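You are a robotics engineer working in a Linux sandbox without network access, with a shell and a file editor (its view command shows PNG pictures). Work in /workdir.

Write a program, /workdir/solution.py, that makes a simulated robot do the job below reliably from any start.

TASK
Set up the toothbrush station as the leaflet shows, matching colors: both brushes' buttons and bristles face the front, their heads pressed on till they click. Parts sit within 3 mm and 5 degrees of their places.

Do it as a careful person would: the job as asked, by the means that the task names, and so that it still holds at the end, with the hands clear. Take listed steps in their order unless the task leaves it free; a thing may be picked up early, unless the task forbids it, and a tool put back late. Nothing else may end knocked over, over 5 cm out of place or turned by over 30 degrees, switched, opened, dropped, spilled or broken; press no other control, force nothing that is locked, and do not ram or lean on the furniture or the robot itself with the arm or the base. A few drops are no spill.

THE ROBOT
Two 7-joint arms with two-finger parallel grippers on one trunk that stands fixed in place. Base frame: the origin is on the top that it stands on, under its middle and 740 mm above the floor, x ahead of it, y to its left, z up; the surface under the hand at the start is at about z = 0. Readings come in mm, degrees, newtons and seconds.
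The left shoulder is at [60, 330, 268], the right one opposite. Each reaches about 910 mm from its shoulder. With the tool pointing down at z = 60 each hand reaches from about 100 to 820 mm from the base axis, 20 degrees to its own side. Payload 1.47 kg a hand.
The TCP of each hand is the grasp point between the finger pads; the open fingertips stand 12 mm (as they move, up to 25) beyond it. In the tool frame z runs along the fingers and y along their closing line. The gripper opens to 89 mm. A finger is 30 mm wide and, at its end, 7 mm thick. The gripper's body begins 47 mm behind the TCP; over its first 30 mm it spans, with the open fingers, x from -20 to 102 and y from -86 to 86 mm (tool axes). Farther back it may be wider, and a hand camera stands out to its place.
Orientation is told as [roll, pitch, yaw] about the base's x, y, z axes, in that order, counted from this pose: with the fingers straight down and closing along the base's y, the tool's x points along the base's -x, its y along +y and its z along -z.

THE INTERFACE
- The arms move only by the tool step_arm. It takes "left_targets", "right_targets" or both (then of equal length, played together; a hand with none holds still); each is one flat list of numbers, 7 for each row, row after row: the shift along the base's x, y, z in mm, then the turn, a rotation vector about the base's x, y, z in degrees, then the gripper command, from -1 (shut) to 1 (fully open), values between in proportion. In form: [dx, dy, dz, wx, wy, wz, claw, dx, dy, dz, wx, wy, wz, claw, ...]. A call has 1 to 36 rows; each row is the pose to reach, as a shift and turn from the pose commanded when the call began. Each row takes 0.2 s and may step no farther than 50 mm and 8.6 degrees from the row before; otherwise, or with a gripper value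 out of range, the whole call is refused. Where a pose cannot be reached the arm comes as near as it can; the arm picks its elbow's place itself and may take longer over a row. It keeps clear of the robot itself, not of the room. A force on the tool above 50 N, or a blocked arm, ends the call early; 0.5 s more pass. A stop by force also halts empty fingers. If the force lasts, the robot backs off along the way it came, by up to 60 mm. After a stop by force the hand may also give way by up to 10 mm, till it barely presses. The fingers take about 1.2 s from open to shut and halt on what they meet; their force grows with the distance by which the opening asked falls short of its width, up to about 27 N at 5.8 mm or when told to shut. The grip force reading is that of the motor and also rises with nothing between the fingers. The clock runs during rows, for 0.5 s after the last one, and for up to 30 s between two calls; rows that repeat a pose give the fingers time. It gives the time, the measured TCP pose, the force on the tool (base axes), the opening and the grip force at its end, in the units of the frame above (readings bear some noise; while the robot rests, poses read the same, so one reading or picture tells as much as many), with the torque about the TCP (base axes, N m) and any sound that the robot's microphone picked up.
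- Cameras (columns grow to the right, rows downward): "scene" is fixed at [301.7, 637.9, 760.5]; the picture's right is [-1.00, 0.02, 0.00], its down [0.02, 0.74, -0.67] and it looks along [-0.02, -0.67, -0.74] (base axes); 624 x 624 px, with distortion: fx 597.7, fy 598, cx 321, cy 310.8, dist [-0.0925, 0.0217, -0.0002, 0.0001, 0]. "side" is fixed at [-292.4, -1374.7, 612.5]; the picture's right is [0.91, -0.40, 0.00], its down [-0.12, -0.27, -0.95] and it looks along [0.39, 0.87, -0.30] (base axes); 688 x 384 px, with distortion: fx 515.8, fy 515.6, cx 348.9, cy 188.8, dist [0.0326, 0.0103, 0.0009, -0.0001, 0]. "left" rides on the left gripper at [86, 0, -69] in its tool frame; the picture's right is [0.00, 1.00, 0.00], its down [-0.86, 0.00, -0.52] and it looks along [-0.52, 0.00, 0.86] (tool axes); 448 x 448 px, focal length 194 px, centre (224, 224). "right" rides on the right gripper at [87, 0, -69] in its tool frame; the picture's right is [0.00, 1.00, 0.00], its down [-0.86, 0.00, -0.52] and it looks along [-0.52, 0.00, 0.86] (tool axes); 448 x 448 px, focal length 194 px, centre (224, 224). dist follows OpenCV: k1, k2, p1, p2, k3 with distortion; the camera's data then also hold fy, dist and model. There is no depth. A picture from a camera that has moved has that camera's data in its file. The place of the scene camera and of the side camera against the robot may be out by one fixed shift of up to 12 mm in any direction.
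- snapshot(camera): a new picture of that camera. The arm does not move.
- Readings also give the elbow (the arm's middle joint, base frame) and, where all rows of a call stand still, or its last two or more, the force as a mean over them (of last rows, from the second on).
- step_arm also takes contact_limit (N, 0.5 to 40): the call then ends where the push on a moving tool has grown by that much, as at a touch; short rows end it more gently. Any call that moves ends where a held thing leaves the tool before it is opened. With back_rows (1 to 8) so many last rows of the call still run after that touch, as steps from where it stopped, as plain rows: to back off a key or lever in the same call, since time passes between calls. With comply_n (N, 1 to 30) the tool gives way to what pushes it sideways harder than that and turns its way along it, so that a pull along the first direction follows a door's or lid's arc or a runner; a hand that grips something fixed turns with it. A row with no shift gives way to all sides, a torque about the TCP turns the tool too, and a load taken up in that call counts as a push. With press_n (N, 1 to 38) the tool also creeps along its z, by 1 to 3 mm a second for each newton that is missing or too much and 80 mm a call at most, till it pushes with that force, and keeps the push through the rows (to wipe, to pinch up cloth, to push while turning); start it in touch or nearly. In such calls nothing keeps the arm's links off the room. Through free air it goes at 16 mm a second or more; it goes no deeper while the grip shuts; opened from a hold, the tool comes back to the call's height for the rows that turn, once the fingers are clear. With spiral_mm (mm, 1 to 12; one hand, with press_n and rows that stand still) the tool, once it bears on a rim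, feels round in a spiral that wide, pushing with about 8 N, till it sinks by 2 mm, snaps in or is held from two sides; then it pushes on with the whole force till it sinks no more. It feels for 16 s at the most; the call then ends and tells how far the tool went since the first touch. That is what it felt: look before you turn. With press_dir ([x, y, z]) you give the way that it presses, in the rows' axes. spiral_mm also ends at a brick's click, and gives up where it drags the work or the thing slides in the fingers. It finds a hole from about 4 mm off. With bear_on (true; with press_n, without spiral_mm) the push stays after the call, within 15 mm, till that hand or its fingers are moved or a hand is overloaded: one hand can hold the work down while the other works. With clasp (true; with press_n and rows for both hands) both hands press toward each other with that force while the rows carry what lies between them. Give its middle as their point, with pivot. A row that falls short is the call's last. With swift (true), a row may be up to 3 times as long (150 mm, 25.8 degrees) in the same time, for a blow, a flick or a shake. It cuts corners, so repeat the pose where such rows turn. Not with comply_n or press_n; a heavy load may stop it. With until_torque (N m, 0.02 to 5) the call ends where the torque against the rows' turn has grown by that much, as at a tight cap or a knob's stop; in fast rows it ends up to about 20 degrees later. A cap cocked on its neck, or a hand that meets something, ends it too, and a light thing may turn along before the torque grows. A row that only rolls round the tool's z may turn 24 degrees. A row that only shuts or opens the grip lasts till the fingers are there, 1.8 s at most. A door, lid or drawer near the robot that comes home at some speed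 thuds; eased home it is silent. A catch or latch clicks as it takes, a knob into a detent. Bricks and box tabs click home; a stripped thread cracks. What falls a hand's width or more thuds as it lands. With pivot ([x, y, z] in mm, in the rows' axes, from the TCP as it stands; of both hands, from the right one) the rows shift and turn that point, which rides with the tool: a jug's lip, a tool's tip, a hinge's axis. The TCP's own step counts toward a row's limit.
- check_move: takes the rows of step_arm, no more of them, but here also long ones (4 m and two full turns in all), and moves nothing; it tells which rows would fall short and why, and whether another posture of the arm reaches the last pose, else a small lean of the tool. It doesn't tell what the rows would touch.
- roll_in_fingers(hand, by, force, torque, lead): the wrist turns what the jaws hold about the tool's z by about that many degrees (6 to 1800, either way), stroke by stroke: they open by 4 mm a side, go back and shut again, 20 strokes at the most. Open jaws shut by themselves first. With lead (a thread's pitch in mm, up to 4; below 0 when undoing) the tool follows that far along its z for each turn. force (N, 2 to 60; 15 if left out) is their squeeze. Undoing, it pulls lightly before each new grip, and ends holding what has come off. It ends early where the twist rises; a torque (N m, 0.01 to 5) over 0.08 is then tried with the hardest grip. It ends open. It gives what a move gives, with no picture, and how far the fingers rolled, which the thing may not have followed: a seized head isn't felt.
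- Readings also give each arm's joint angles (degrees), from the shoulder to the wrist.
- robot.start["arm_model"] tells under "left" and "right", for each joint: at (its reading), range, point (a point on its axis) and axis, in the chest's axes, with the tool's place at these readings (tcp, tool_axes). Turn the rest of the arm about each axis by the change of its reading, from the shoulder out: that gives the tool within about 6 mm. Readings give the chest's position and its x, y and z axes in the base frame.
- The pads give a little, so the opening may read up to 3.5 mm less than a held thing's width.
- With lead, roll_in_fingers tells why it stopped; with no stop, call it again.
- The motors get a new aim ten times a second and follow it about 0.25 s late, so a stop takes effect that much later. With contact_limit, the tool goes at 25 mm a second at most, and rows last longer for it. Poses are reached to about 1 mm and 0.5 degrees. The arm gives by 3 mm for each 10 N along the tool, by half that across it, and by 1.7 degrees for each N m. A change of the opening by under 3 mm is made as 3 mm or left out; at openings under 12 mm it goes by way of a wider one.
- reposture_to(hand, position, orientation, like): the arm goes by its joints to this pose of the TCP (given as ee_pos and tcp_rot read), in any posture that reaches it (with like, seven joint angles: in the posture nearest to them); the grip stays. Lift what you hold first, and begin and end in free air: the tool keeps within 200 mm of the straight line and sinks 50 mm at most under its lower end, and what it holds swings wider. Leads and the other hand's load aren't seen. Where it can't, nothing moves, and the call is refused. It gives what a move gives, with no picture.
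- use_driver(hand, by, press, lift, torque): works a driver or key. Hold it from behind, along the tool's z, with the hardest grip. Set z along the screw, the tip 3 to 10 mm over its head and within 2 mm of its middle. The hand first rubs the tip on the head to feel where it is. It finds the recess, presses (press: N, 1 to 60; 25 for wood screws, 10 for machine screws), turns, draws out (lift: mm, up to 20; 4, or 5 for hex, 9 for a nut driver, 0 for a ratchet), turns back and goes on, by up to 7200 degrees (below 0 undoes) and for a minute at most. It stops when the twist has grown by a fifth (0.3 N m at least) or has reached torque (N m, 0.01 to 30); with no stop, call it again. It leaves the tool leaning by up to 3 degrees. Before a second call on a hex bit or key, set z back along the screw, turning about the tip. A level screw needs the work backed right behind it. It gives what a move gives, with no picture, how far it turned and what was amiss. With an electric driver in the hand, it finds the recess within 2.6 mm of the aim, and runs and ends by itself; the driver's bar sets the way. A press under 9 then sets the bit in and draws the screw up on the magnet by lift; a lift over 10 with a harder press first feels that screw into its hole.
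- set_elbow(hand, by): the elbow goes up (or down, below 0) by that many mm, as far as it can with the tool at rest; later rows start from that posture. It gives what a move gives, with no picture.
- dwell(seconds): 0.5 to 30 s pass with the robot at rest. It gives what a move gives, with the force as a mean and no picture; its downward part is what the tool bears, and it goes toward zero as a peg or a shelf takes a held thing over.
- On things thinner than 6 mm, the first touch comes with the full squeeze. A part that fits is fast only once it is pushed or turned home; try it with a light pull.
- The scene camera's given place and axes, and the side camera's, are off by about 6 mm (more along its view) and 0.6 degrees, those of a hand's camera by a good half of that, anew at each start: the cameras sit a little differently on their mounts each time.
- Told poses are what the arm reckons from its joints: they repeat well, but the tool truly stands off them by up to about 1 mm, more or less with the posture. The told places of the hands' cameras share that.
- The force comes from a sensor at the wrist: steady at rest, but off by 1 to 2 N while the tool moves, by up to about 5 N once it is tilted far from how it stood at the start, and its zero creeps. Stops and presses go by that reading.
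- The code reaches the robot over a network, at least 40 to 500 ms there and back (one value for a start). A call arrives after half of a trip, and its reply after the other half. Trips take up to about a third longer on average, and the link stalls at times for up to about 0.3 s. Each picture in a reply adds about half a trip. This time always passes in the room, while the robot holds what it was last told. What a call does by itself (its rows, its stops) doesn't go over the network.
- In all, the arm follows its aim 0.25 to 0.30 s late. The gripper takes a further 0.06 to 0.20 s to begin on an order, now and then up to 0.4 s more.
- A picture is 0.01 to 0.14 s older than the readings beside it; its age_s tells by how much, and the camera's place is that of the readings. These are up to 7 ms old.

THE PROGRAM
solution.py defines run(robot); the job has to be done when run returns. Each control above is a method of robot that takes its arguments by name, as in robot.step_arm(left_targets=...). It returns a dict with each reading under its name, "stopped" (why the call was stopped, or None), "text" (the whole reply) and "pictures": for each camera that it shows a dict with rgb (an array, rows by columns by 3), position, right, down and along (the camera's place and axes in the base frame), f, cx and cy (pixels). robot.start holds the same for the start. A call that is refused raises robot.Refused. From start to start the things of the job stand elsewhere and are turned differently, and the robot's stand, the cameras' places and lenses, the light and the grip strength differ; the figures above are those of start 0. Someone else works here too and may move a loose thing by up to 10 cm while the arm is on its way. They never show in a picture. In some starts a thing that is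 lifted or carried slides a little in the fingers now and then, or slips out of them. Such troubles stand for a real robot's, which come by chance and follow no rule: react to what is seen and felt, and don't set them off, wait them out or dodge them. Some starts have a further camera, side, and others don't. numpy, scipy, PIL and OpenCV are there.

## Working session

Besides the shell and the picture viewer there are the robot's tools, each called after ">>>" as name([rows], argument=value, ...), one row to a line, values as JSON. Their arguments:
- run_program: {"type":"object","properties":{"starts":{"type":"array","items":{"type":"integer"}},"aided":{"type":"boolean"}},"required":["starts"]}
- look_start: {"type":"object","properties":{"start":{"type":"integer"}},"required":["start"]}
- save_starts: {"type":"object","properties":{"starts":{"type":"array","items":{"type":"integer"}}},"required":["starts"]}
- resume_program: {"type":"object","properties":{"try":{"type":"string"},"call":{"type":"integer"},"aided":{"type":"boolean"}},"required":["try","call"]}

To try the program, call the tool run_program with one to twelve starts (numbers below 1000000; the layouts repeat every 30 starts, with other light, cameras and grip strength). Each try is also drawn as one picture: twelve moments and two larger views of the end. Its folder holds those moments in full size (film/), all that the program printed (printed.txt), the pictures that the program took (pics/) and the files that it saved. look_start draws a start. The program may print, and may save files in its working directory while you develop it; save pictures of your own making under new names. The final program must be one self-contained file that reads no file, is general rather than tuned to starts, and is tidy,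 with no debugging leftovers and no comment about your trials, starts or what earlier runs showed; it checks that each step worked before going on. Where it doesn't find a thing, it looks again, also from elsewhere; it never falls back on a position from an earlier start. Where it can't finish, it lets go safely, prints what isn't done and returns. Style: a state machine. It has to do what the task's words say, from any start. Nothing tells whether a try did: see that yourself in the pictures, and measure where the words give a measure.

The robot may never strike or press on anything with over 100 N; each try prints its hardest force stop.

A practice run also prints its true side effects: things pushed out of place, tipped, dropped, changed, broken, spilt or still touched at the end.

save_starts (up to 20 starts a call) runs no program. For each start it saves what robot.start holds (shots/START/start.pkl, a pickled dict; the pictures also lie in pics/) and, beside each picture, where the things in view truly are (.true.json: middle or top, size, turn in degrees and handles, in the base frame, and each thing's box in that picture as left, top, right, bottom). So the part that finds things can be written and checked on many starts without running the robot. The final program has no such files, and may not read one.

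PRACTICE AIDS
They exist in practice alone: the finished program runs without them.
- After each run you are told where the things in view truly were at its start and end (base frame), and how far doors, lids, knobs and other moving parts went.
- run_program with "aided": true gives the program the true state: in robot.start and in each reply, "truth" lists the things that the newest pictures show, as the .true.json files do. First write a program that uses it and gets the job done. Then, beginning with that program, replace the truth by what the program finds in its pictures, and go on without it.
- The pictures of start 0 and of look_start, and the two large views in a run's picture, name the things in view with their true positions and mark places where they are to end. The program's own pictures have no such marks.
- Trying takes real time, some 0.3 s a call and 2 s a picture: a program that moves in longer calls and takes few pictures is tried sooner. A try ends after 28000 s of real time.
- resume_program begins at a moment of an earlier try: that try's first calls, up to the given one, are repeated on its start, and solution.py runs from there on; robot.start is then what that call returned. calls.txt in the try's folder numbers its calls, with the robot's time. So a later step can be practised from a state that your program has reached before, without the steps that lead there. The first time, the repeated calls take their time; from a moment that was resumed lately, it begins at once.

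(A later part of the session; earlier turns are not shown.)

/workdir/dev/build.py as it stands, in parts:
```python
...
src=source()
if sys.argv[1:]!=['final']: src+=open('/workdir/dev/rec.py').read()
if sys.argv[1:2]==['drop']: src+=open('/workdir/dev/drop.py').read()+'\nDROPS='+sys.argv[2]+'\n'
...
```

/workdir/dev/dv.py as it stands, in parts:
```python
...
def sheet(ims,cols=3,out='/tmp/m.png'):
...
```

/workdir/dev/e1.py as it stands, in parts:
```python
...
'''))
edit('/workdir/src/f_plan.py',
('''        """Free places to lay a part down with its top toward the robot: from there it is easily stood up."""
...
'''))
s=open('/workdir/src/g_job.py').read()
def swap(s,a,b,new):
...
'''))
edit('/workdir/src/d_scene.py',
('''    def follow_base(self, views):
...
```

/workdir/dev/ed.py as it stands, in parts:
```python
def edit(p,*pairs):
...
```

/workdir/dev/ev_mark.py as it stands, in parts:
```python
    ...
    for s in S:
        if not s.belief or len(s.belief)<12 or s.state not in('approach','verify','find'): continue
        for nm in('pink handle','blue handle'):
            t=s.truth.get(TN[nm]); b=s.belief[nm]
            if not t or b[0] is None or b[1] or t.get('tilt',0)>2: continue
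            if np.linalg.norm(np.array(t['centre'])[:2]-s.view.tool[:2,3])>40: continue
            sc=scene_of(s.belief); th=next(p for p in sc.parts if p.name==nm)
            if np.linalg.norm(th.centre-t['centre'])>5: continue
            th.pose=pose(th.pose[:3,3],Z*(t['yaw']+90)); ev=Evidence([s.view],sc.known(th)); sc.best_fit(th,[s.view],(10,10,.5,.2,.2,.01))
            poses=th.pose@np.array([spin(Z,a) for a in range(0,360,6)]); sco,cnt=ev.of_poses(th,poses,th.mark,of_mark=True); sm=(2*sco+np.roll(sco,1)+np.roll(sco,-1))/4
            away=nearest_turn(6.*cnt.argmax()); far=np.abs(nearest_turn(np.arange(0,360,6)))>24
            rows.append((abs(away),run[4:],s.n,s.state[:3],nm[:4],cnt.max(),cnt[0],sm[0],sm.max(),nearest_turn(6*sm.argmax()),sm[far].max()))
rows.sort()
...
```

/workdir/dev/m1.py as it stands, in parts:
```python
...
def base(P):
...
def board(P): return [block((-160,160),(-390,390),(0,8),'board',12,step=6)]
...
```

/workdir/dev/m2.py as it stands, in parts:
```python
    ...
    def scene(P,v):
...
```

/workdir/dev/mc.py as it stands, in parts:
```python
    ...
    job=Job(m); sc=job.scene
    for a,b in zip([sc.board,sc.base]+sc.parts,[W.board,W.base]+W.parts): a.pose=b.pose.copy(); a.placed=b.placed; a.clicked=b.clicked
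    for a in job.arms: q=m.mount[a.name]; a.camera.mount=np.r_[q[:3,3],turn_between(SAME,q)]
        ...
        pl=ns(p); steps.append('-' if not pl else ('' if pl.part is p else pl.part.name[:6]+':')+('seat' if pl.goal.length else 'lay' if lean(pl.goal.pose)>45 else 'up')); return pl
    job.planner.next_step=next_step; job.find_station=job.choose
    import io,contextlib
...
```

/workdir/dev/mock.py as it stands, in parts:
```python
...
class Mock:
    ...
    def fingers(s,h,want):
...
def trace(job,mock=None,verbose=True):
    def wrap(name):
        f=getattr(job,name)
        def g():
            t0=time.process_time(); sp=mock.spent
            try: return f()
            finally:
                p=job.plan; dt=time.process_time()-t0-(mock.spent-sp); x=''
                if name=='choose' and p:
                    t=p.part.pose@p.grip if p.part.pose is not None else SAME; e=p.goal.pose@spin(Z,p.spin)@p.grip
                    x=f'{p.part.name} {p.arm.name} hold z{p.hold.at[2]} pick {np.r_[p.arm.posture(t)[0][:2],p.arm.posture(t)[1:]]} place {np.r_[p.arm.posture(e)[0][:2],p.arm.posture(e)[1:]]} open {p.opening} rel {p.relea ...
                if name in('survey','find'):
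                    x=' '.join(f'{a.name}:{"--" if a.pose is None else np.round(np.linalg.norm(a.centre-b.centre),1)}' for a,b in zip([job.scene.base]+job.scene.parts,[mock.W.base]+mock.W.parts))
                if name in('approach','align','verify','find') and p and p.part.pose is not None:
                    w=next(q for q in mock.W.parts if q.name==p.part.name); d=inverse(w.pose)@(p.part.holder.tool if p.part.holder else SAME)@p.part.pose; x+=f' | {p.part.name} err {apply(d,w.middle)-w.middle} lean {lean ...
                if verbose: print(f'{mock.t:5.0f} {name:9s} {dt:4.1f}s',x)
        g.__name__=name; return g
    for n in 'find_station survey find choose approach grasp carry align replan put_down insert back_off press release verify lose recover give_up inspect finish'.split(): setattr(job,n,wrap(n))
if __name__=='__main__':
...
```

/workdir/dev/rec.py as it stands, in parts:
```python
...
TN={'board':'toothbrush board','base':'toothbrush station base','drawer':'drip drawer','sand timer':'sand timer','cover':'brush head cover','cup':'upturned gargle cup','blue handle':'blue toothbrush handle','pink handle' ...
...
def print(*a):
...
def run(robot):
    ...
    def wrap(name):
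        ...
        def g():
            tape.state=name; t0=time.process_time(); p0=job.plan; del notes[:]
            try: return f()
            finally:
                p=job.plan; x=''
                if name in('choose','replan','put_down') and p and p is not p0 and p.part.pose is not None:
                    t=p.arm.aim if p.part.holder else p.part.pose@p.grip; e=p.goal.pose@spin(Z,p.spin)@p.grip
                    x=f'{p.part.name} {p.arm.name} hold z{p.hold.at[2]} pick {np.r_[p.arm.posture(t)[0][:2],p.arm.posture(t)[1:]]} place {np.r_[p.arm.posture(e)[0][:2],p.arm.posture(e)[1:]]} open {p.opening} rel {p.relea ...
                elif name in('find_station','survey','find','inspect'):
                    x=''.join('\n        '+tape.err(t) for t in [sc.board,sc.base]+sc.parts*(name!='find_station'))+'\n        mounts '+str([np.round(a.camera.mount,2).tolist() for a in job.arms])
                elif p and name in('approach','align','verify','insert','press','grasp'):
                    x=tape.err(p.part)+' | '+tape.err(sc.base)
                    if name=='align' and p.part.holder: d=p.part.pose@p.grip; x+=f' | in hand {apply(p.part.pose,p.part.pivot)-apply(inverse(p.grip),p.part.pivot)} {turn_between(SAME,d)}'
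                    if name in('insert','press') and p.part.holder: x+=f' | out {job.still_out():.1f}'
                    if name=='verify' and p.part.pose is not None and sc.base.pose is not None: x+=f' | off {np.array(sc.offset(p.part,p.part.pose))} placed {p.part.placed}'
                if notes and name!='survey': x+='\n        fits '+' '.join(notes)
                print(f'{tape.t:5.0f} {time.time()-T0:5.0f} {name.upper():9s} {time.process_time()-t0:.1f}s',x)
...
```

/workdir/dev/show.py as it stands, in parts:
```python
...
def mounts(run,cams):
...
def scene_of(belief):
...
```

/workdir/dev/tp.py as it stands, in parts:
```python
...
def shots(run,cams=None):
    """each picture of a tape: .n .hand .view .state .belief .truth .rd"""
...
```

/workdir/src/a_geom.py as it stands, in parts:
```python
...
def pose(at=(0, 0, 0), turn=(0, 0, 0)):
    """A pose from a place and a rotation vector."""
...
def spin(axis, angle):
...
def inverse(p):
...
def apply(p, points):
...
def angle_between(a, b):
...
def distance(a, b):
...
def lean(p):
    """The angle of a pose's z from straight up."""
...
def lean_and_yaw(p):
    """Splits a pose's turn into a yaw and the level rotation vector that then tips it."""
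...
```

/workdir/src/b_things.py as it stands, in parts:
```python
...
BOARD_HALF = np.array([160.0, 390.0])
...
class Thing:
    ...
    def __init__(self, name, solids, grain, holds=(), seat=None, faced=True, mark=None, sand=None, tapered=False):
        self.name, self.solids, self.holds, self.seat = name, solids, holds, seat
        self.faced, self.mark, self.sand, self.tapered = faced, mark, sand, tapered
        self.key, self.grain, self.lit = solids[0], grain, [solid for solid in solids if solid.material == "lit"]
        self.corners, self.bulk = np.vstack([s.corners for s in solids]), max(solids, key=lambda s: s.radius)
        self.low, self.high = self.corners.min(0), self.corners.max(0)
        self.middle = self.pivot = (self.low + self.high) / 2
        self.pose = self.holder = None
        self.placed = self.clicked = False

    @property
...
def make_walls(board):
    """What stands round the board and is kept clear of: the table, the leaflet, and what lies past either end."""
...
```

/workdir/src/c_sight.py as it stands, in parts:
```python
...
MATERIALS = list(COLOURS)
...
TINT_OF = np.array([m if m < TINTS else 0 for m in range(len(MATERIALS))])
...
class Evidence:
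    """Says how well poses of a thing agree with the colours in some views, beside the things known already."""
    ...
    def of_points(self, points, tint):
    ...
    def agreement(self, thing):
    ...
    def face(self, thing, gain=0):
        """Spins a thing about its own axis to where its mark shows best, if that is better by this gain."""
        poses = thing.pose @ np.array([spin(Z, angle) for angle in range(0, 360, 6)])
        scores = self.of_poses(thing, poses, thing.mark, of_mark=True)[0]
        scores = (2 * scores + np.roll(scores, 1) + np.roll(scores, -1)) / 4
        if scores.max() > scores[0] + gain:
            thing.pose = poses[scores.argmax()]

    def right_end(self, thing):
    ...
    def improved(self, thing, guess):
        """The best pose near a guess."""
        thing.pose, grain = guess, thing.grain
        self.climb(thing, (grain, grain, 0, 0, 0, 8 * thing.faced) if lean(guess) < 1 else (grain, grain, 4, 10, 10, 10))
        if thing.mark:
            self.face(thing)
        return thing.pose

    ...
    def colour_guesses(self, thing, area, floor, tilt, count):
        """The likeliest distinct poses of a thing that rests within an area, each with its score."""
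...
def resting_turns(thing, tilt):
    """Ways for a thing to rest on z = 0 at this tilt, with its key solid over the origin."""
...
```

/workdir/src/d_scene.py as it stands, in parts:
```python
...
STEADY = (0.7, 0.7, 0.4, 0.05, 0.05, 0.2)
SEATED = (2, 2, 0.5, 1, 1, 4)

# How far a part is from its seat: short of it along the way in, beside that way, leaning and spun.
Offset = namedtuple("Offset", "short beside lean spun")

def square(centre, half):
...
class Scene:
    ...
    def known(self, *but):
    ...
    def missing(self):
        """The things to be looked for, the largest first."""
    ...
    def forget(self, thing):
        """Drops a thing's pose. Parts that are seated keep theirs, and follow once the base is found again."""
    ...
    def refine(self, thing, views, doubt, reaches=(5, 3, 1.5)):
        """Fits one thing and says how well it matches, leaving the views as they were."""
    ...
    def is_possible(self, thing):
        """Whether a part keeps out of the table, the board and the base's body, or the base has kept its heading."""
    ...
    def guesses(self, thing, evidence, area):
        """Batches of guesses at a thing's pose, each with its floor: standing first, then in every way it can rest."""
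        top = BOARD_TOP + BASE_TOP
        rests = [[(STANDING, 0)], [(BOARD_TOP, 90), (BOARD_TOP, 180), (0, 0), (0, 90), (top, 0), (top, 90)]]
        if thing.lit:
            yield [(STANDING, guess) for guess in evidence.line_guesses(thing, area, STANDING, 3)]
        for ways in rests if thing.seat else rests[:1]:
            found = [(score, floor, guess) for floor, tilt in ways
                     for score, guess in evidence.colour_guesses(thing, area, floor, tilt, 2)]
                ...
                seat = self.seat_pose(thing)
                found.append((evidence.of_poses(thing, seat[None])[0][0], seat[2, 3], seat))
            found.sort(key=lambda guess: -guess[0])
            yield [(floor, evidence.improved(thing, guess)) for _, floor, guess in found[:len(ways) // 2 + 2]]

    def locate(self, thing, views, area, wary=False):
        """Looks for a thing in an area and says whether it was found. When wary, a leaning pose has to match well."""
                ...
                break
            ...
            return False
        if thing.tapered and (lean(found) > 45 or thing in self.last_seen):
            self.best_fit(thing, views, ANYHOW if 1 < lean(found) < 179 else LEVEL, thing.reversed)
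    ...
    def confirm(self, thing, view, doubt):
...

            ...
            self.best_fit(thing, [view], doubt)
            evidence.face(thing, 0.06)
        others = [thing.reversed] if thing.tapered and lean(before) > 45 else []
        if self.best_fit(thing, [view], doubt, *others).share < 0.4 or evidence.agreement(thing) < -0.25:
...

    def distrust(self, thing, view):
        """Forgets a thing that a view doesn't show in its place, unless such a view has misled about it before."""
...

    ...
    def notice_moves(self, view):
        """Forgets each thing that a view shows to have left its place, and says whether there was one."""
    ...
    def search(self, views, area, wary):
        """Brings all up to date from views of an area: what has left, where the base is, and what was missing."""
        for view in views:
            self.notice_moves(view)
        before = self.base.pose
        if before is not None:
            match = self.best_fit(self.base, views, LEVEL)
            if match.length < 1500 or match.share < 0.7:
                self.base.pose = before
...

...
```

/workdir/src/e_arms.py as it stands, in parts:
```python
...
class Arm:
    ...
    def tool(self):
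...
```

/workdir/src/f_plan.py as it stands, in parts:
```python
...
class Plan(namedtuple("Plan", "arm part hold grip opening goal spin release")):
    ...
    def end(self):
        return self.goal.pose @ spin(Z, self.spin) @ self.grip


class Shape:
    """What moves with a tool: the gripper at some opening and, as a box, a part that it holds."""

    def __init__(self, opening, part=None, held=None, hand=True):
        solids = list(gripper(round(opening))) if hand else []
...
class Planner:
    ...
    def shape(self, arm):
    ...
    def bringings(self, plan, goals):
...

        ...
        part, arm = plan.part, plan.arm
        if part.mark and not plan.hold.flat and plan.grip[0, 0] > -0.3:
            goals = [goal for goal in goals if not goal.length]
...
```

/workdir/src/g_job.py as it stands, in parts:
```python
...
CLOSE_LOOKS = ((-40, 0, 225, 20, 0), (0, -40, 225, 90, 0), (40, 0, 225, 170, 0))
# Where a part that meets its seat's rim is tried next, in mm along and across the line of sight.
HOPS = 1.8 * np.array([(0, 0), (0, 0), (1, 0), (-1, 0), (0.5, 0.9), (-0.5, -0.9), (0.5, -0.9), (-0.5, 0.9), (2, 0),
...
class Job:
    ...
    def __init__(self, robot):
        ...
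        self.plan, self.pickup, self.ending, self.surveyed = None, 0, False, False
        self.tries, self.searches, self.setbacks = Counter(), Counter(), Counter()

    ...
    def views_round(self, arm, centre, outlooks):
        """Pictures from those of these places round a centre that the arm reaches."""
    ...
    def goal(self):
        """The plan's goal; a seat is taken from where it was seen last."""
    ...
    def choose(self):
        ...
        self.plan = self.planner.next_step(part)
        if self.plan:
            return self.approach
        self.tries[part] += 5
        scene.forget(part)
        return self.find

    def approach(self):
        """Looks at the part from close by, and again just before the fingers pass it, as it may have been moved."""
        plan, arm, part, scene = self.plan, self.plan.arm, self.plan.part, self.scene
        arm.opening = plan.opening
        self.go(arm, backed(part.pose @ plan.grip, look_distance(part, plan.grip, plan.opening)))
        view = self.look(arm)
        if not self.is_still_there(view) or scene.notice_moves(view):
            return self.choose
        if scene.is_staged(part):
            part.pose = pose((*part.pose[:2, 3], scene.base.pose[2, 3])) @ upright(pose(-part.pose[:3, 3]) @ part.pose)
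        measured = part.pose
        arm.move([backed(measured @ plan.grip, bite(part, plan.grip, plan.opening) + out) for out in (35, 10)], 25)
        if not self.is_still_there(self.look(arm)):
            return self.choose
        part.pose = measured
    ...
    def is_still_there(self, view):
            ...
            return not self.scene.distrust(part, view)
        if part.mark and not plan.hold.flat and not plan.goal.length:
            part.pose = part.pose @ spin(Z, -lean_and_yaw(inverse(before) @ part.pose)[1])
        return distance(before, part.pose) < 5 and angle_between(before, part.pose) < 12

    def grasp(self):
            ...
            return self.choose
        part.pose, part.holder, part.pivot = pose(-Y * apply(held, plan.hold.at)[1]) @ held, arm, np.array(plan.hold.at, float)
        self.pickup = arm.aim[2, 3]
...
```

```bash
cd /workdir/dev; export OMP_NUM_THREADS=1; sed -e "s/s.state not in('approach','verify','find')/s.state not in('survey','find','inspect')/" -e "s/if np.linalg.norm(np.array(t\['centre'\])\[:2\]-s.view.tool\[:2,3\])>40: continue/D=np.linalg.norm(np.array(t['centre'])[:2]-s.view.pose[:2,3])/" -e "s/b\[0\] is None or b\[1\] or/b[1] or/" -e "s/if np.linalg.norm(th.centre-t\['centre'\])>5: continue/th.pose=pose(np.array(t['centre'])-82.5*Z)/" -e "s/sc.best_fit(th,\[s.view\],(10,10,.5,.2,.2,.01))/m=sc.refine(th,[s.view],(2,2,.5,.2,.2,.01),(2.5,1.5))/" -e "s/rows.append((abs(away),run\[4:\]/rows.append((abs(away),'%s D%3.0f'%(run[9:],D)/" ev_mark.py > ev_mark2.py; python ev_mark2.py 026_start61 026_start65 026_start68 024_start62 024_start67 024_start72 > /tmp/mark.txt; wc -l /tmp/mark.txt; python - <<'EOF'
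import re,numpy as np
R=[]
for l in open('/tmp/mark.txt'):
    m=re.match(r' *(\d+) (\d+) D *(\d+) #(\d+) (\w+) (\w+) cmax (\S+) c0 (\S+) s0 (\S+) best (\S+) at +(\S+) +false (\S+)',l)
    R.append([float(m[i]) for i in (1,3,7,8,9,10,11,12,2,4)])
R=np.array(R); R=R[R[:,2]>0.02]
for d0,d1 in ((0,150),(150,220),(220,300),(300,500)):
    for a0,a1 in ((0,20),(20,40),(40,55),(55,70),(70,181)):
        q=R[(R[:,1]>=d0)&(R[:,1]<d1)&(R[:,0]>=a0)&(R[:,0]<a1)]
        if len(q): print(d0,d1,a0,a1,len(q),'cmax %.2f'%np.median(q[:,2]),'s0',np.round(np.percentile(q[:,4],[0,25,50,100]),2),'false max %.2f'%q[:,7].max())
print(R[R[:,7]>0.015][:,[0,1,4,6,7,8,9]].round(2))
EOF
```

```text
459 /tmp/mark.txt
0 150 0 20 2 cmax 0.23 s0 [0.18 0.19 0.2  0.23] false max 0.00
0 150 20 40 3 cmax 0.10 s0 [0.01 0.01 0.01 0.17] false max 0.00
0 150 40 55 7 cmax 0.12 s0 [0.   0.   0.   0.01] false max 0.00
0 150 55 70 5 cmax 0.08 s0 [0. 0. 0. 0.] false max 0.00
0 150 70 181 17 cmax 0.15 s0 [0. 0. 0. 0.] false max 0.00
150 220 0 20 11 cmax 0.38 s0 [0.15 0.22 0.23 0.27] false max 0.00
150 220 20 40 1 cmax 0.04 s0 [0. 0. 0. 0.] false max 0.00
150 220 40 55 2 cmax 0.34 s0 [0.   0.01 0.02 0.05] false max 0.00
150 220 70 181 21 cmax 0.40 s0 [0. 0. 0. 0.] false max 0.00
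220 300 0 20 31 cmax 0.45 s0 [0.2  0.27 0.3  0.54] false max 0.04
220 300 20 40 7 cmax 0.61 s0 [0.   0.19 0.37 0.47] false max 0.10
220 300 40 55 14 cmax 0.51 s0 [0.17 0.17 0.18 0.28] false max 0.01
220 300 55 70 2 cmax 0.41 s0 [0. 0. 0. 0.] false max 0.00
220 300 70 181 30 cmax 0.47 s0 [0. 0. 0. 0.] false max 0.01
300 500 0 20 19 cmax 0.61 s0 [0.03 0.43 0.47 0.57] false max 0.05
300 500 20 40 5 cmax 0.63 s0 [0.25 0.37 0.4  0.52] false max 0.10
300 500 40 55 17 cmax 0.59 s0 [0.09 0.15 0.21 0.28] false max 0.02
300 500 55 70 12 cmax 0.55 s0 [0.   0.06 0.07 0.11] false max 0.00
300 500 70 181 18 cmax 0.64 s0 [0.   0.   0.02 0.1 ] false max 0.01
[[ 6.00e+00  3.88e+02  4.80e-01  0.00e+00  3.00e-02  6.50e+01  4.60e+01]
 [ 6.00e+00  3.88e+02  4.20e-01  0.00e+00  2.00e-02  6.50e+01  1.46e+02]
 [ 6.00e+00  3.85e+02  4.70e-01  0.00e+00  5.00e-02  6.80e+01  4.80e+01]
 [ 6.00e+00  3.85e+02  4.40e-01  0.00e+00  4.00e-02  6.80e+01  2.32e+02]
 [ 1.20e+01  3.10e+02  5.50e-01  0.00e+00  2.00e-02  6.10e+01  3.40e+02]
 [ 1.20e+01  3.48e+02  4.50e-01  0.00e+00  4.00e-02  6.10e+01  2.00e+01]
 [ 1.20e+01  3.49e+02  4.70e-01  0.00e+00  3.00e-02  6.10e+01  2.02e+02]
 [ 1.20e+01  3.48e+02  4.80e-01  0.00e+00  2.00e-02  6.50e+01  1.19e+02]
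 [ 1.20e+01  3.41e+02  4.70e-01  0.00e+00  2.00e-02  6.70e+01  1.40e+01]
 [ 1.20e+01  2.64e+02  5.00e-01  6.00e+00  4.00e-02  7.20e+01  2.36e+02]
 [ 1.20e+01  3.43e+02  4.40e-01  0.00e+00  2.00e-02  7.20e+01  1.40e+01]
 [ 2.40e+01  3.17e+02  5.10e-01  6.00e+00  1.00e-01  6.10e+01  3.01e+02]
 [ 2.40e+01  3.17e+02  5.20e-01  6.00e+00  6.00e-02  6.10e+01  3.27e+02]
 [ 3.00e+01  2.77e+02  4.70e-01  6.00e+00  8.00e-02  6.10e+01  2.74e+02]
 [ 3.00e+01  2.77e+02  4.70e-01  6.00e+00  1.00e-01  6.10e+01  3.53e+02]
 [ 4.20e+01  3.60e+02  2.10e-01 -6.00e+00  2.00e-02  6.50e+01  4.60e+01]
 [ 4.20e+01  3.50e+02  2.80e-01  0.00e+00  2.00e-02  6.70e+01  3.30e+01]]
```

```bash
cd /workdir/dev; export OMP_NUM_THREADS=1; cat > p.py <<'EOF'
from ed import edit
edit('src/c_sight.py',
('''        """Spins a thing about its own axis to where its mark shows best, if that is better by this gain."""
''','''        """Spins a thing about its own axis to where its mark shows best, if that is better by this gain.

        It gives how well the mark then shows: above 0 where it is seen, below 0 where it should show and doesn't.
        """
'''),
('''        if scores.max() > scores[0] + gain:
            thing.pose = poses[scores.argmax()]
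''','''        best = scores.argmax() if scores.max() >= max(scores[0] + gain, gain / 3) else 0
        thing.pose = poses[best]
        return scores[best]
'''))
edit('src/b_things.py',
("        self.placed = self.clicked = False\n","        self.placed = self.clicked = self.mark_seen = False\n"))
edit('src/d_scene.py',
('''        if thing.tapered and (lean(found) > 45''','''        if thing.mark:
            thing.mark_seen = evidence.face(thing, 0.06) > PLAIN_MARK
        elif thing.tapered and (lean(found) > 45'''),
('''            evidence.face(thing, 0.06)
        others =''','''            thing.mark_seen &= evidence.face(thing, 0.06) > -PLAIN_MARK / 2
        others ='''),
('''    def distrust(self''','''    def read_mark(self, thing, views):
        """Tells which way a thing faces, and says whether its mark was seen."""
        thing.mark_seen = Evidence(views, self.known(thing)).face(thing) > PLAIN_MARK
        self.refine(thing, views, SEATED, (2.5, 1.5))
        return thing.mark_seen

    def distrust(self'''),
('''SEATED = (2, 2, 0.5, 1, 1, 4)
''','''SEATED = (2, 2, 0.5, 1, 1, 4)
# How well a button or bristles have to show to count as seen.
PLAIN_MARK = 0.08
'''))
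edit('src/f_plan.py',
('''        return self.goal.pose @ spin(Z, self.spin) @ self.grip
''','''        return self.goal.pose @ spin(Z, self.spin) @ self.grip

    @property
    def by_sight(self):
        """Whether only the part's mark tells which way it faces in the fingers."""
        return bool(self.part.mark) and not self.hold.flat
'''),
("        if part.mark and not plan.hold.flat and plan.grip[0, 0] > -0.3:","        if plan.by_sight and plan.grip[0, 0] > -0.3:"))
edit('src/g_job.py',
('''# Where a part that meets''','''# Where it stands to see each side of a standing part.
SIDE_LOOKS = ((-135, 0, 225, 10, 0), (0, -135, 225, 90, 0), (125, 0, 225, 180, 0), (0, 135, 225, 270, 0))
# Where a part that meets'''),
('''        if self.plan:
            return self.approach
        self.tries[part] += 5
        scene.forget(part)
        return self.find
''','''        if self.plan:
            return self.study if self.has_to_study() else self.approach
        self.tries[part] += 5
        scene.forget(part)
        return self.find

    def has_to_study(self):
        plan = self.plan
        return plan.by_sight and plan.goal.length and not plan.part.mark_seen and self.studies[plan.part] < 3

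    def study(self):
        """Looks at a standing part from one side after another, till its mark tells which way it faces."""
        part, views = self.plan.part, []
        self.studies[part] += 1
        for view in self.views_round(self.plan.arm, part.centre, SIDE_LOOKS):
            views.append(view)
            if self.scene.notice_moves(view) or self.scene.read_mark(part, views):
                break
        return self.choose
'''),
('''        if part.mark and not plan.hold.flat and not plan.goal.length:
            part.pose = part.pose @ spin(Z, -lean_and_yaw(inverse(before) @ part.pose)[1])
        return distance(before, part.pose) < 5 and angle_between(before, part.pose) < 12
''','''        if plan.by_sight and not plan.goal.length:
            part.pose = part.pose @ spin(Z, -lean_and_yaw(inverse(before) @ part.pose)[1])
        part.mark_seen &= distance(before, part.pose) < 8 and lean(before) < 20
        return distance(before, part.pose) < 5 and angle_between(before, part.pose) < 12 and not self.has_to_study()
'''),
("        self.tries, self.searches, self.setbacks = Counter(), Counter(), Counter()","        self.tries, self.searches, self.studies, self.setbacks = Counter(), Counter(), Counter(), Counter()"))
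edit('dev/mock.py',("survey find choose approach","survey find choose study approach"),("if name in('approach','align','verify','find')","if name in('approach','align','verify','find','study')"))
edit('dev/rec.py',("survey find choose approach","survey find choose study approach"),("name in('approach','align','verify','insert','press','grasp')","name in('study','approach','align','verify','insert','press','grasp')"))
edit('dev/mc.py',("a.clicked=b.clicked","a.clicked=b.clicked; a.mark_seen=True"))
EOF
python p.py; for s in 37 62; do python mc.py $s $((s+1)) v 2>&1 | grep -E 'approach|study|verify|BAD|ok|Error|File' | sed 's/base:.*pink head:[0-9.]*//' | cut -c1-170 > /tmp/o$s & done; wait; cat /tmp/o37 /tmp/o62; python mc.py 57 58 & python mc.py 107 108; wait
```

```text
   27 approach   0.3s  | blue handle err [0.6 0.1 0.2] lean 0.2 spin -88.5
   44 verify     0.2s  | blue handle err [ 0.5 -0.3  0.4] lean 0.1 spin -92.2
   51 approach   0.3s  | blue handle err [0.4 0.5 0.4] lean 0.2 spin -92.2
   68 verify     0.2s  | blue handle err [ 0.6 -0.  -0. ] lean 0.1 spin -91.3
   74 study      0.2s  | blue handle err [ 0.6 -0.2  0. ] lean 0.1 spin -0.4
   80 approach   0.3s  | blue handle err [ 0.5  0.  -0.1] lean 0.0 spin -0.4
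   98 verify     0.3s  | blue handle err [ 0.6 -0.3  0. ] lean 0.2 spin 0.2
37 4 blue handle ok [ 90. 206.] [ 1. -0.] ['lay', 'up', 'seat', 'seat'] [] sim 98 cpu 16
   25 approach   0.4s  | pink handle err [-0.3 -0.7 -0.7] lean 0.3 spin 73.8
   46 verify     0.2s  | pink handle err [ 0.2 -0.5 -0.2] lean 0.1 spin 68.1
   75 study      1.0s  | pink handle err [-0.4  0.2  0.2] lean 0.1 spin 0.1
   81 approach   0.4s  | pink handle err [-0.2  0.3  0.1] lean 0.1 spin 0.0
  105 verify     0.3s  | pink handle err [ 0.2 -0.3 -0.2] lean 0.2 spin -0.2
62 13 pink handle ok [-113.  -13.] [ 0.3 -0.9] ['up', 'seat', 'seat'] [] sim 105 cpu 14
57 1 blue handle ok [ 25. 155.] [-1.   0.2] ['up', 'seat', 'seat'] [] sim 94 cpu 11
107 3 pink handle ok [-28. 160.] [0.9 0.5] ['lay', 'up', 'seat', 'seat'] [] sim 119 cpu 16
```

```bash
cd /workdir/dev; export OMP_NUM_THREADS=1; cat > p.py <<'EOF'
from ed import edit
edit('src/g_job.py',
("        part.mark_seen &= distance(before, part.pose) < 8 and lean(before) < 20\n","        part.mark_seen &= distance(before, part.pose) < 8\n"),
("""        part.pose, part.holder, part.pivot = pose(-Y""","""        part.mark_seen &= lean(part.pose) < 20
        part.pose, part.holder, part.pivot = pose(-Y"""))
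edit('dev/mc.py',("    job.planner.next_step=next_step;","""    if 'loc' in sys.argv:
        se=sc.settle; ev=[None]; gs=sc.guesses
        def guesses(th,e,a): ev[0]=e; return gs(th,e,a)
        def settle(th,vs,fl):
            p0=th.pose; r=se(th,vs,fl); w=next(q for q in W.parts if q.name==th.name); print('   guess off %.0f ang %.0f -> off %.1f ang %.0f lean %.0f share %.2f len %.0f agree %.2f possible %s'%(np.linalg.norm(apply(p0,th.middle)-w.centre),angle_between(p0,w.pose),np.linalg.norm(th.centre-w.centre),angle_between(th.pose,w.pose),lean(th.pose),r.share,r.length,ev[0].agreement(th),sc.is_possible(th))); return r
        sc.settle,sc.guesses=settle,guesses
    job.planner.next_step=next_step;"""))
EOF
python p.py; python mc.py 25 26 v loc 2>&1 | sed 's/base:.*pink head:[0-9.]*//' | cut -c1-170 | head -32
```

```text
    0 choose     0.0s 
   guess off 246 ang 144 -> off 245.7 ang 144 lean 0 share 0.63 len 19 agree 0.02 possible False
   guess off 247 ang 124 -> off 246.6 ang 124 lean 0 share 0.00 len 0 agree 0.03 possible False
   guess off 8 ang 177 -> off 7.9 ang 178 lean 91 share 0.33 len 434 agree 0.11 possible True
   guess off 2 ang 179 -> off 3.4 ang 179 lean 79 share 0.47 len 426 agree 0.13 possible True
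   guess off 196 ang 134 -> off 195.8 ang 134 lean 85 share 0.00 len 0 agree 0.15 possible False
   guess off 171 ang 170 -> off 167.3 ang 168 lean 91 share 0.22 len 19 agree -0.12 possible False
   guess off 248 ang 135 -> off 250.3 ang 136 lean 0 share 0.00 len 0 agree -0.02 possible False
   17 find       1.6s 
   17 choose     0.0s 
   guess off 265 ang 103 -> off 257.3 ang 121 lean 4 share 0.24 len 139 agree 0.12 possible True
   guess off 268 ang 94 -> off 262.3 ang 94 lean 0 share 0.28 len 86 agree 0.35 possible True
   guess off 268 ang 99 -> off 277.7 ang 113 lean 0 share 0.29 len 79 agree 0.30 possible True
   guess off 271 ang 93 -> off 278.0 ang 96 lean 0 share 0.62 len 27 agree 0.45 possible True
   guess off 262 ang 159 -> off 263.5 ang 138 lean 0 share 0.04 len 145 agree 0.25 possible True
   guess off 260 ang 111 -> off 260.1 ang 111 lean 175 share 0.00 len 0 agree 0.55 possible True
   guess off 273 ang 93 -> off 274.5 ang 91 lean 0 share 0.40 len 10 agree 0.39 possible False
   61 find       3.8s 
   61 choose     0.0s 
   guess off 473 ang 116 -> off 473.4 ang 116 lean 0 share 0.00 len 0 agree 0.17 possible True
   guess off 400 ang 107 -> off 399.5 ang 107 lean 0 share 0.00 len 0 agree -0.00 possible True
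   guess off 4 ang 176 -> off 8.4 ang 177 lean 86 share 0.35 len 422 agree 0.02 possible True
   guess off 251 ang 66 -> off 251.3 ang 66 lean 83 share 0.00 len 0 agree 0.08 possible False
   guess off 264 ang 139 -> off 249.7 ang 135 lean 0 share 0.21 len 82 agree 0.02 possible True
   guess off 472 ang 98 -> off 472.1 ang 98 lean 175 share 0.00 len 0 agree 0.28 possible True
   guess off 237 ang 171 -> off 237.1 ang 171 lean 79 share 0.03 len 0 agree 0.07 possible False
   99 find       2.5s 
   99 choose     0.0s 
   guess off 267 ang 96 -> off 260.4 ang 94 lean 0 share 0.27 len 108 agree 0.25 possible True
   guess off 267 ang 95 -> off 265.9 ang 100 lean 6 share 0.62 len 27 agree 0.27 possible False
   guess off 272 ang 90 -> off 275.2 ang 90 lean 0 share 0.29 len 8 agree 0.42 possible False
   guess off 266 ang 92 -> off 261.9 ang 88 lean 4 share 0.30 len 174 agree 0.42 possible True
```

```bash
cd /workdir/dev; export OMP_NUM_THREADS=1; cat > ev_lie.py <<'EOF'
"""locate() on real find groups, for parts that truly lie or lean: python ev_lie.py RUN... [v]"""
from show import *
def groups(run):
    S,cams=shots(run); mounts(run,cams); G=[]
    for a,s in zip(S,S[1:]):
        if s.state=='find':
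            if a.state!='find' or any(not np.array_equal(a.belief[k][0],s.belief[k][0]) for k in s.belief) or len(G[-1])>=8 or len(G[-1])==3 and abs(a.view.tool[2,3]-225)<3 and abs(G[-1][0].view.tool[2,3]-225)<3: G.append([])
            G[-1].append(s)
    return G
if __name__=='__main__':
  v='v' in sys.argv
  for run in [a for a in sys.argv[1:] if a[0]=='0']:
    seen=set(); only=[int(a[1:]) for a in sys.argv if a[0]=='#']
    for g in groups(run):
        s=g[-1]
        if len(s.belief)<12 or only and s.n not in only: continue
        sc=scene_of(s.belief); sc.walls=make_walls(sc.board); views=[x.view for x in g]; c=np.mean([x.tool[:3,3] for x in views],0)
        tt=s.truth[TN['base']]; sc.base.pose=pose(np.array(tt['centre'])-(0,0,25))@spin(Z,tt['yaw']+90)
        for t in sc.parts:
            tr=s.truth[TN[t.name]]; tc=np.array(tr['centre']); key=(t.name,*np.round(tc/5),len(g)>3)
            if t.holder or t.pose is not None or tr.get('tilt',0)<10 or key in seen: continue
            seen.add(key); area=square(c,200) if len(g)<4 else square(sc.board.centre,BOARD_HALF+130); rec=[]
            se=sc.settle; ev=Evidence(views,sc.known(t))
            def settle(th,vs,fl):
                p0=th.pose; r=se(th,vs,fl); rec.append((np.linalg.norm(apply(p0,th.middle)-tc),np.linalg.norm(th.centre-tc),lean(th.pose),r.share,r.length,ev.agreement(th),sc.is_possible(th))); return r
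            sc.settle=settle; t0=time.process_time(); ok=sc.locate(t,views,area,True); sc.settle=se
            near=[r for r in rec if r[1]<20]; b=max(near,key=lambda r:r[3]+r[5]) if near else None
            print(run[4:],'#%d'%s.n,len(g),t.name,tc,tr.get('tilt'),'in' if (tc[:2]>area[0]).all() and (tc[:2]<area[1]).all() else 'OUT','FOUND %s lean %.0f'%(t.centre-tc,lean(t.pose)) if ok else 'miss','| near %.1f lean %.0f %.2f/%.0f %.2f %s'%b[1:] if b else '','%.1fs'%(time.process_time()-t0),flush=True)
            if v:
                for r in rec: print('      guess off %.0f -> %.1f lean %.0f share %.2f/%.0f agree %.2f %s'%r)
            t.pose=None
EOF
python ev_lie.py 026_start61 026_start65 025_start33 025_start39 > /tmp/a.txt 2>&1 & python ev_lie.py 026_start68 026_start74 025_start43 025_start47 024_start62 024_start67 024_start72 024_start78 > /tmp/b.txt 2>&1; wait; cat /tmp/a.txt /tmp/b.txt
```

```text
start61 #74 3 sand timer [469.  13.  36.] 117 in FOUND [ 0.2 -0.4 -0.3] lean 62 | near 0.5 lean 62 0.72/503 0.68 True 0.7s
start61 #208 8 sand timer [469.  13.  36.] 117 in miss  1.3s
start61 #268 3 blue head [298. -73.  16.] 85 in miss | near 19.5 lean 71 0.50/65 0.24 False 0.9s
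start61 #293 8 blue head [298. -73.  16.] 85 in miss | near 2.5 lean 87 0.51/1244 0.14 True 2.1s
start65 #100 3 sand timer [379. 100.  20.] 90 in FOUND [-1.1  0.5 -0.5] lean 89 | near 1.3 lean 89 0.70/578 0.60 True 0.7s
start65 #125 8 sand timer [379. 100.  20.] 90 in miss  1.2s
start65 #225 3 green head [ 426. -160.   41.] 90 in FOUND [-0.5  1.5  0.5] lean 90 | near 1.6 lean 90 0.92/427 0.31 True 0.8s
start65 #243 2 green head [ 215. -163.   17.] 94 in FOUND [-0.1  0.8 -1.3] lean 94 | near 1.5 lean 94 0.90/256 0.58 True 0.5s
start65 #361 3 blue handle [359. 261.  22.] 90 in FOUND [0.3 0.5 1. ] lean 90 | near 1.2 lean 90 0.87/584 0.70 True 0.8s
start39 #81 3 cup [306. 348.  36.] 92 in FOUND [ 0.6 -0.   0.5] lean 93 | near 0.8 lean 93 0.97/522 0.85 True 0.8s
start68 #104 3 sand timer [473. -86.  41.] 128 in FOUND [ 0.9 -0.2 -0.6] lean 126 | near 1.1 lean 126 0.76/401 0.66 True 0.7s
start68 #163 3 yellow head [ 295. -224.   17.] 85 in FOUND [-9.6 -0.5  0.2] lean 86 | near 9.6 lean 86 0.70/363 0.21 True 0.8s
start68 #210 8 yellow head [ 295. -224.   17.] 85 in miss | near 5.1 lean 88 0.43/724 0.14 True 1.8s
start68 #259 3 yellow head [ 274. -241.   18.] 85 in FOUND [ 0.2 -0.8 -0.6] lean 86 | near 1.0 lean 86 0.94/403 0.62 True 0.8s
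start43 #87 3 blue handle [290. 229.  23.] 90 in FOUND [ 0.8 -0.6 -0.4] lean 90 | near 1.0 lean 90 0.88/472 0.65 True 1.0s
start43 #96 3 sand timer [293. 355.  19.] 90 in FOUND [ 0.5 -0.4  0.6] lean 89 | near 0.9 lean 89 0.85/441 0.58 True 0.7s
start47 #48 3 pink handle [255.  91.  43.] 113 in FOUND [-0.4  0.7  0.4] lean 113 | near 1.0 lean 113 0.98/832 0.47 True 0.9s
```

```bash
cd /workdir/dev; export OMP_NUM_THREADS=1; cat > t22.py <<'EOF'
from ev_lie import *
ims=[]
for run,n,nm in (('026_start61',208,'sand timer'),('026_start65',125,'sand timer'),('026_start61',268,'blue head')):
    g=next(g for g in groups(run) if g[-1].n==n); s=g[-1]; sc=scene_of(s.belief); views=[x.view for x in g]; thing=next(p for p in sc.parts if p.name==nm); tc=np.array(s.truth[TN[nm]]['centre'])
    area=square(sc.board.centre,BOARD_HALF+130); ev=Evidence(views,sc.known(thing)); turns=resting_turns(thing,90); floor=8
    height = floor + np.median(turns[:, 2, :3] @ thing.key.middle + turns[:, 2, 3])
    grid = np.stack(np.meshgrid(*(np.arange(low, high, thing.grain) for low, high in zip(*area)), [height]), -1)
    likely = ev.of_points(grid.reshape(-1, 3), TINT_OF[MATERIALS.index(thing.key.material)])
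    raw=likely=likely.reshape(grid.shape[:2]); blur=thing.key.radius / thing.grain / 3
    likely = cv2.GaussianBlur(likely, (0, 0), blur) - 0.7 * cv2.GaussianBlur(likely, (0, 0), 4 * blur)
    peaks = np.flatnonzero(likely == cv2.dilate(likely, np.ones((5, 5)))); peaks = peaks[np.argsort(-likely.ravel()[peaks])[:14]]
    print(run,nm,tc,len(turns),[(*grid.reshape(-1,3)[p][:2].round().tolist(),round(float(likely.ravel()[p]),1)) for p in peaks])
    im=np.clip(128+raw*127/len(views),0,255).astype(np.uint8)[::-1,::-1].T; ims.append(cv2.cvtColor(cv2.resize(im,(780,435)),cv2.COLOR_GRAY2BGR))
sheet(ims,2)
EOF
python t22.py
```

```text
026_start61 sand timer [469.  13.  36.] 24 [(508.0, 14.0, 4.3), (532.0, -382.0, 2.5), (580.0, -378.0, 2.0), (592.0, -378.0, 2.0), (432.0, 162.0, 1.8), (624.0, -378.0, 1.7), (432.0, 242.0, 1.4), (364.0, -150.0, 1.3), (356.0, -66.0, 1.3), (628.0, -410.0, 1.3), (356.0, 10.0, 1.3), (352.0, -30.0, 1.2), (360.0, 82.0, 1.2), (360.0, -106.0, 1.2)]
026_start65 sand timer [379. 100.  20.] 24 [(376.0, 137.0, 4.9), (376.0, 65.0, 4.6), (524.0, -431.0, 2.9), (620.0, -427.0, 1.9), (432.0, 113.0, 1.8), (592.0, -463.0, 1.6), (580.0, -455.0, 1.6), (616.0, -475.0, 1.5), (356.0, -39.0, 1.4), (592.0, -427.0, 1.4), (356.0, -123.0, 1.4), (432.0, 193.0, 1.4), (644.0, -487.0, 1.4), (364.0, -199.0, 1.4)]
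026_start61 blue head [298. -73.  16.] 96 [(398.0, -412.0, 2.5), (335.0, -73.0, 2.3), (578.0, -172.0, 2.2), (332.0, -424.0, 2.2), (371.0, -418.0, 1.9), (425.0, -481.0, 1.4), (419.0, -460.0, 1.3), (422.0, -523.0, 1.3), (422.0, -535.0, 1.3), (335.0, -487.0, 1.3), (422.0, -511.0, 1.3), (359.0, -310.0, 1.1), (287.0, -529.0, 1.0), (218.0, -550.0, 0.9)]
```

View /tmp/m.png

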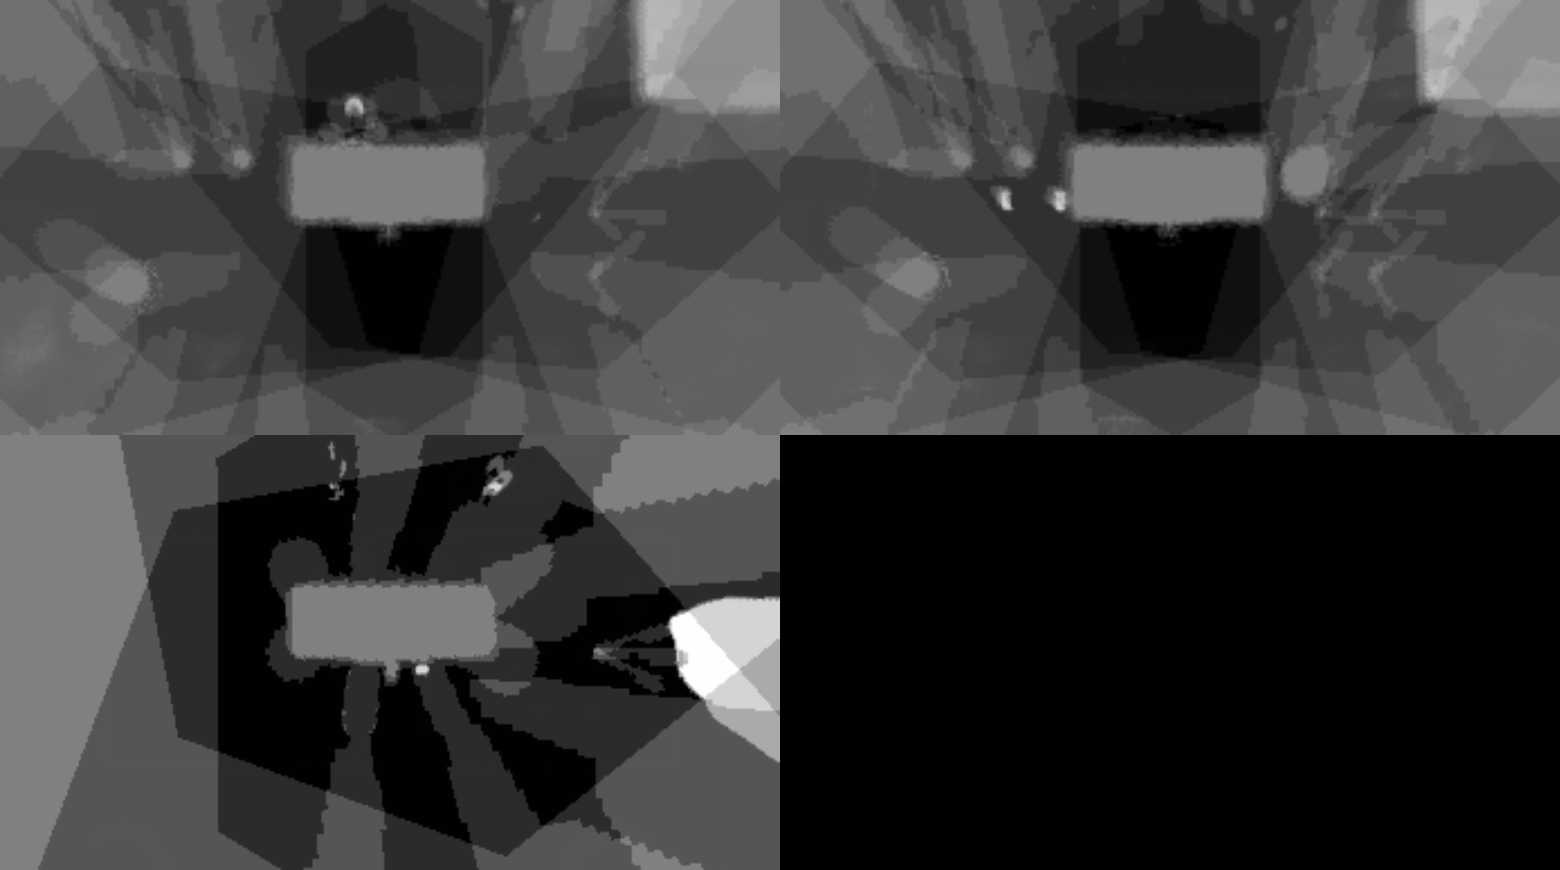

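```bash
cd /workdir/dev; export OMP_NUM_THREADS=1; cat > p.py <<'EOF'
from ed import edit
edit('src/d_scene.py',
('''            found.sort(key=lambda guess: -guess[0])
            yield [(floor, evidence.improved(thing, guess)) for _, floor, guess in found[:len(ways) // 2 + 2]]
''','''            found = sorted(found, key=lambda guess: -guess[0])[:len(ways) // 2 + 2]
            found += [(0, floor, thing.reversed) for _, floor, thing.pose in found if thing.mark and lean(thing.pose) > 45][:2]
            yield [(floor, evidence.improved(thing, guess)) for _, floor, guess in found]
'''),
('''        """Brings all up to date from views of an area: what has left, where the base is, and what was missing."""
''','''        """Brings all up to date from views of an area: what has left, where the base is, and what was missing.

        Things are sought only where a hand could take them: on the board and before it.
        """
        low, high = square(self.board.centre, BOARD_HALF + 15)
        area = np.clip(area, low - (120, 0), high)
'''))
edit('dev/ev_lie.py',("rec=[]\n","rec=[]; low,high=square(sc.board.centre,BOARD_HALF+15); area=np.clip(area,low-(120,0),high)\n"))
EOF
python p.py; python ev_lie.py 026_start61 026_start65 025_start33 025_start39 > /tmp/a.txt 2>&1 & python ev_lie.py 026_start68 026_start74 025_start43 025_start47 024_start62 024_start67 024_start72 024_start78 > /tmp/b.txt 2>&1; wait; cat /tmp/a.txt /tmp/b.txt
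```

```text
start61 #74 3 sand timer [469.  13.  36.] 117 in FOUND [ 0.2 -0.4 -0.3] lean 62 | near 0.5 lean 62 0.72/503 0.68 True 0.7s
start61 #208 8 sand timer [469.  13.  36.] 117 in miss  1.1s
start61 #268 3 blue head [298. -73.  16.] 85 in FOUND [ 1.3 -2.4  2.2] lean 86 | near 3.5 lean 86 0.82/312 0.43 True 1.0s
start61 #293 8 blue head [298. -73.  16.] 85 in FOUND [ 1.2 -0.4  1.1] lean 85 | near 1.7 lean 85 0.89/1265 0.58 True 2.3s
start65 #100 3 sand timer [379. 100.  20.] 90 in FOUND [-1.1  0.5 -0.5] lean 89 | near 1.3 lean 89 0.70/578 0.60 True 0.7s
start65 #125 8 sand timer [379. 100.  20.] 90 in miss  1.4s
start65 #225 3 green head [ 426. -160.   41.] 90 in FOUND [-0.5  1.5  0.5] lean 90 | near 1.6 lean 90 0.92/427 0.31 True 0.9s
start65 #243 2 green head [ 215. -163.   17.] 94 in FOUND [-0.1  0.8 -1.3] lean 94 | near 1.5 lean 94 0.90/256 0.58 True 0.5s
start65 #361 3 blue handle [359. 261.  22.] 90 in FOUND [0.3 0.5 1. ] lean 90 | near 1.2 lean 90 0.87/584 0.70 True 1.0s
start39 #81 3 cup [306. 348.  36.] 92 in FOUND [ 0.6 -0.   0.5] lean 93 | near 0.8 lean 93 0.97/522 0.85 True 0.7s
start68 #104 3 sand timer [473. -86.  41.] 128 in FOUND [ 0.9 -0.2 -0.6] lean 126 | near 1.1 lean 126 0.76/401 0.66 True 0.8s
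start68 #163 3 yellow head [ 295. -224.   17.] 85 in FOUND [ 0.4 -0.4  0.1] lean 84 | near 0.6 lean 84 0.90/388 0.47 True 0.8s
start68 #210 8 yellow head [ 295. -224.   17.] 85 in FOUND [ 0.9 -0.2  1.1] lean 84 | near 1.5 lean 84 0.92/755 0.54 True 1.9s
start68 #259 3 yellow head [ 274. -241.   18.] 85 in FOUND [ 0.2 -0.8 -0.6] lean 86 | near 1.1 lean 86 0.94/400 0.63 True 0.8s
start43 #87 3 blue handle [290. 229.  23.] 90 in FOUND [ 0.8 -0.6 -0.4] lean 90 | near 1.0 lean 90 0.88/472 0.65 True 1.1s
start43 #96 3 sand timer [293. 355.  19.] 90 in FOUND [ 0.5 -0.4  0.6] lean 89 | near 0.9 lean 89 0.85/441 0.58 True 0.7s
start47 #48 3 pink handle [255.  91.  43.] 113 in FOUND [-0.4  0.7  0.4] lean 113 | near 1.0 lean 113 0.98/832 0.47 True 1.1s
```

```bash
cd /workdir/dev; export OMP_NUM_THREADS=1; cat > t23.py <<'EOF'
from ev_lie import *
for run,n,nm in (('026_start61',208,'sand timer'),('026_start65',125,'sand timer')):
    g=next(g for g in groups(run) if g[-1].n==n); s=g[-1]; sc=scene_of(s.belief); views=[x.view for x in g]; thing=next(p for p in sc.parts if p.name==nm); tc=np.array(s.truth[TN[nm]]['centre'])
    area=square(sc.board.centre,BOARD_HALF+130); low,high=square(sc.board.centre,BOARD_HALF+15); area=np.clip(area,low-(120,0),high); ev=Evidence(views,sc.known(thing)); print(tc,area)
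    for floor,tilt in [(8.5,0),(8, 90), (8, 180), (0, 0), (0, 90), (34, 0), (34, 90)]:
        print(floor,tilt,[(round(float(a)),apply(p,thing.middle).round().tolist()) for a,p in ev.colour_guesses(thing,area,floor,tilt,3)])
EOF
python t23.py
```

```text
[469.  13.  36.] [[  68.2 -435. ]
 [ 533.2  375. ]]
8.5 0 [(14, [536.0, -359.0, 48.0]), (9, [508.0, -363.0, 48.0]), (-3, [384.0, -107.0, 48.0])]
8 90 [(202, [572.0, -387.0, 19.0]), (172, [567.0, -405.0, 19.0]), (146, [545.0, -421.0, 19.0])]
8 180 [(122, [536.0, -387.0, 48.0]), (-34, [436.0, 245.0, 48.0]), (-37, [436.0, 165.0, 48.0])]
0 0 [(34, [512.0, -367.0, 40.0]), (18, [532.0, -363.0, 40.0]), (-1, [388.0, -139.0, 40.0])]
0 90 [(167, [570.0, -396.0, 11.0]), (133, [561.0, -412.0, 11.0]), (121, [549.0, -414.0, 11.0])]
34 0 [(80, [508.0, -379.0, 74.0]), (62, [500.0, -351.0, 74.0]), (-8, [88.0, -163.0, 74.0])]
34 90 [(188, [564.0, -375.0, 45.0]), (173, [559.0, -393.0, 45.0]), (143, [515.0, -409.0, 45.0])]
[379. 100.  20.] [[  67.9 -483.8]
 [ 532.9  326.2]]
8.5 0 [(36, [524.0, -408.0, 48.0]), (11, [508.0, -416.0, 48.0]), (-1, [424.0, -248.0, 48.0])]
8 90 [(194, [562.0, -445.0, 19.0]), (167, [380.0, 101.0, 19.0]), (165, [553.0, -461.0, 19.0])]
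8 180 [(142, [536.0, -440.0, 48.0]), (77, [528.0, -484.0, 48.0]), (-21, [436.0, 196.0, 48.0])]
0 0 [(43, [528.0, -412.0, 40.0]), (11, [512.0, -428.0, 40.0]), (-13, [404.0, -276.0, 40.0])]
0 90 [(182, [571.0, -440.0, 11.0]), (178, [567.0, -458.0, 11.0]), (147, [554.0, -471.0, 11.0])]
34 0 [(58, [500.0, -400.0, 74.0]), (5, [432.0, -488.0, 74.0]), (1, [512.0, -308.0, 74.0])]
34 90 [(198, [555.0, -424.0, 45.0]), (176, [551.0, -442.0, 45.0]), (145, [529.0, -458.0, 45.0])]
```

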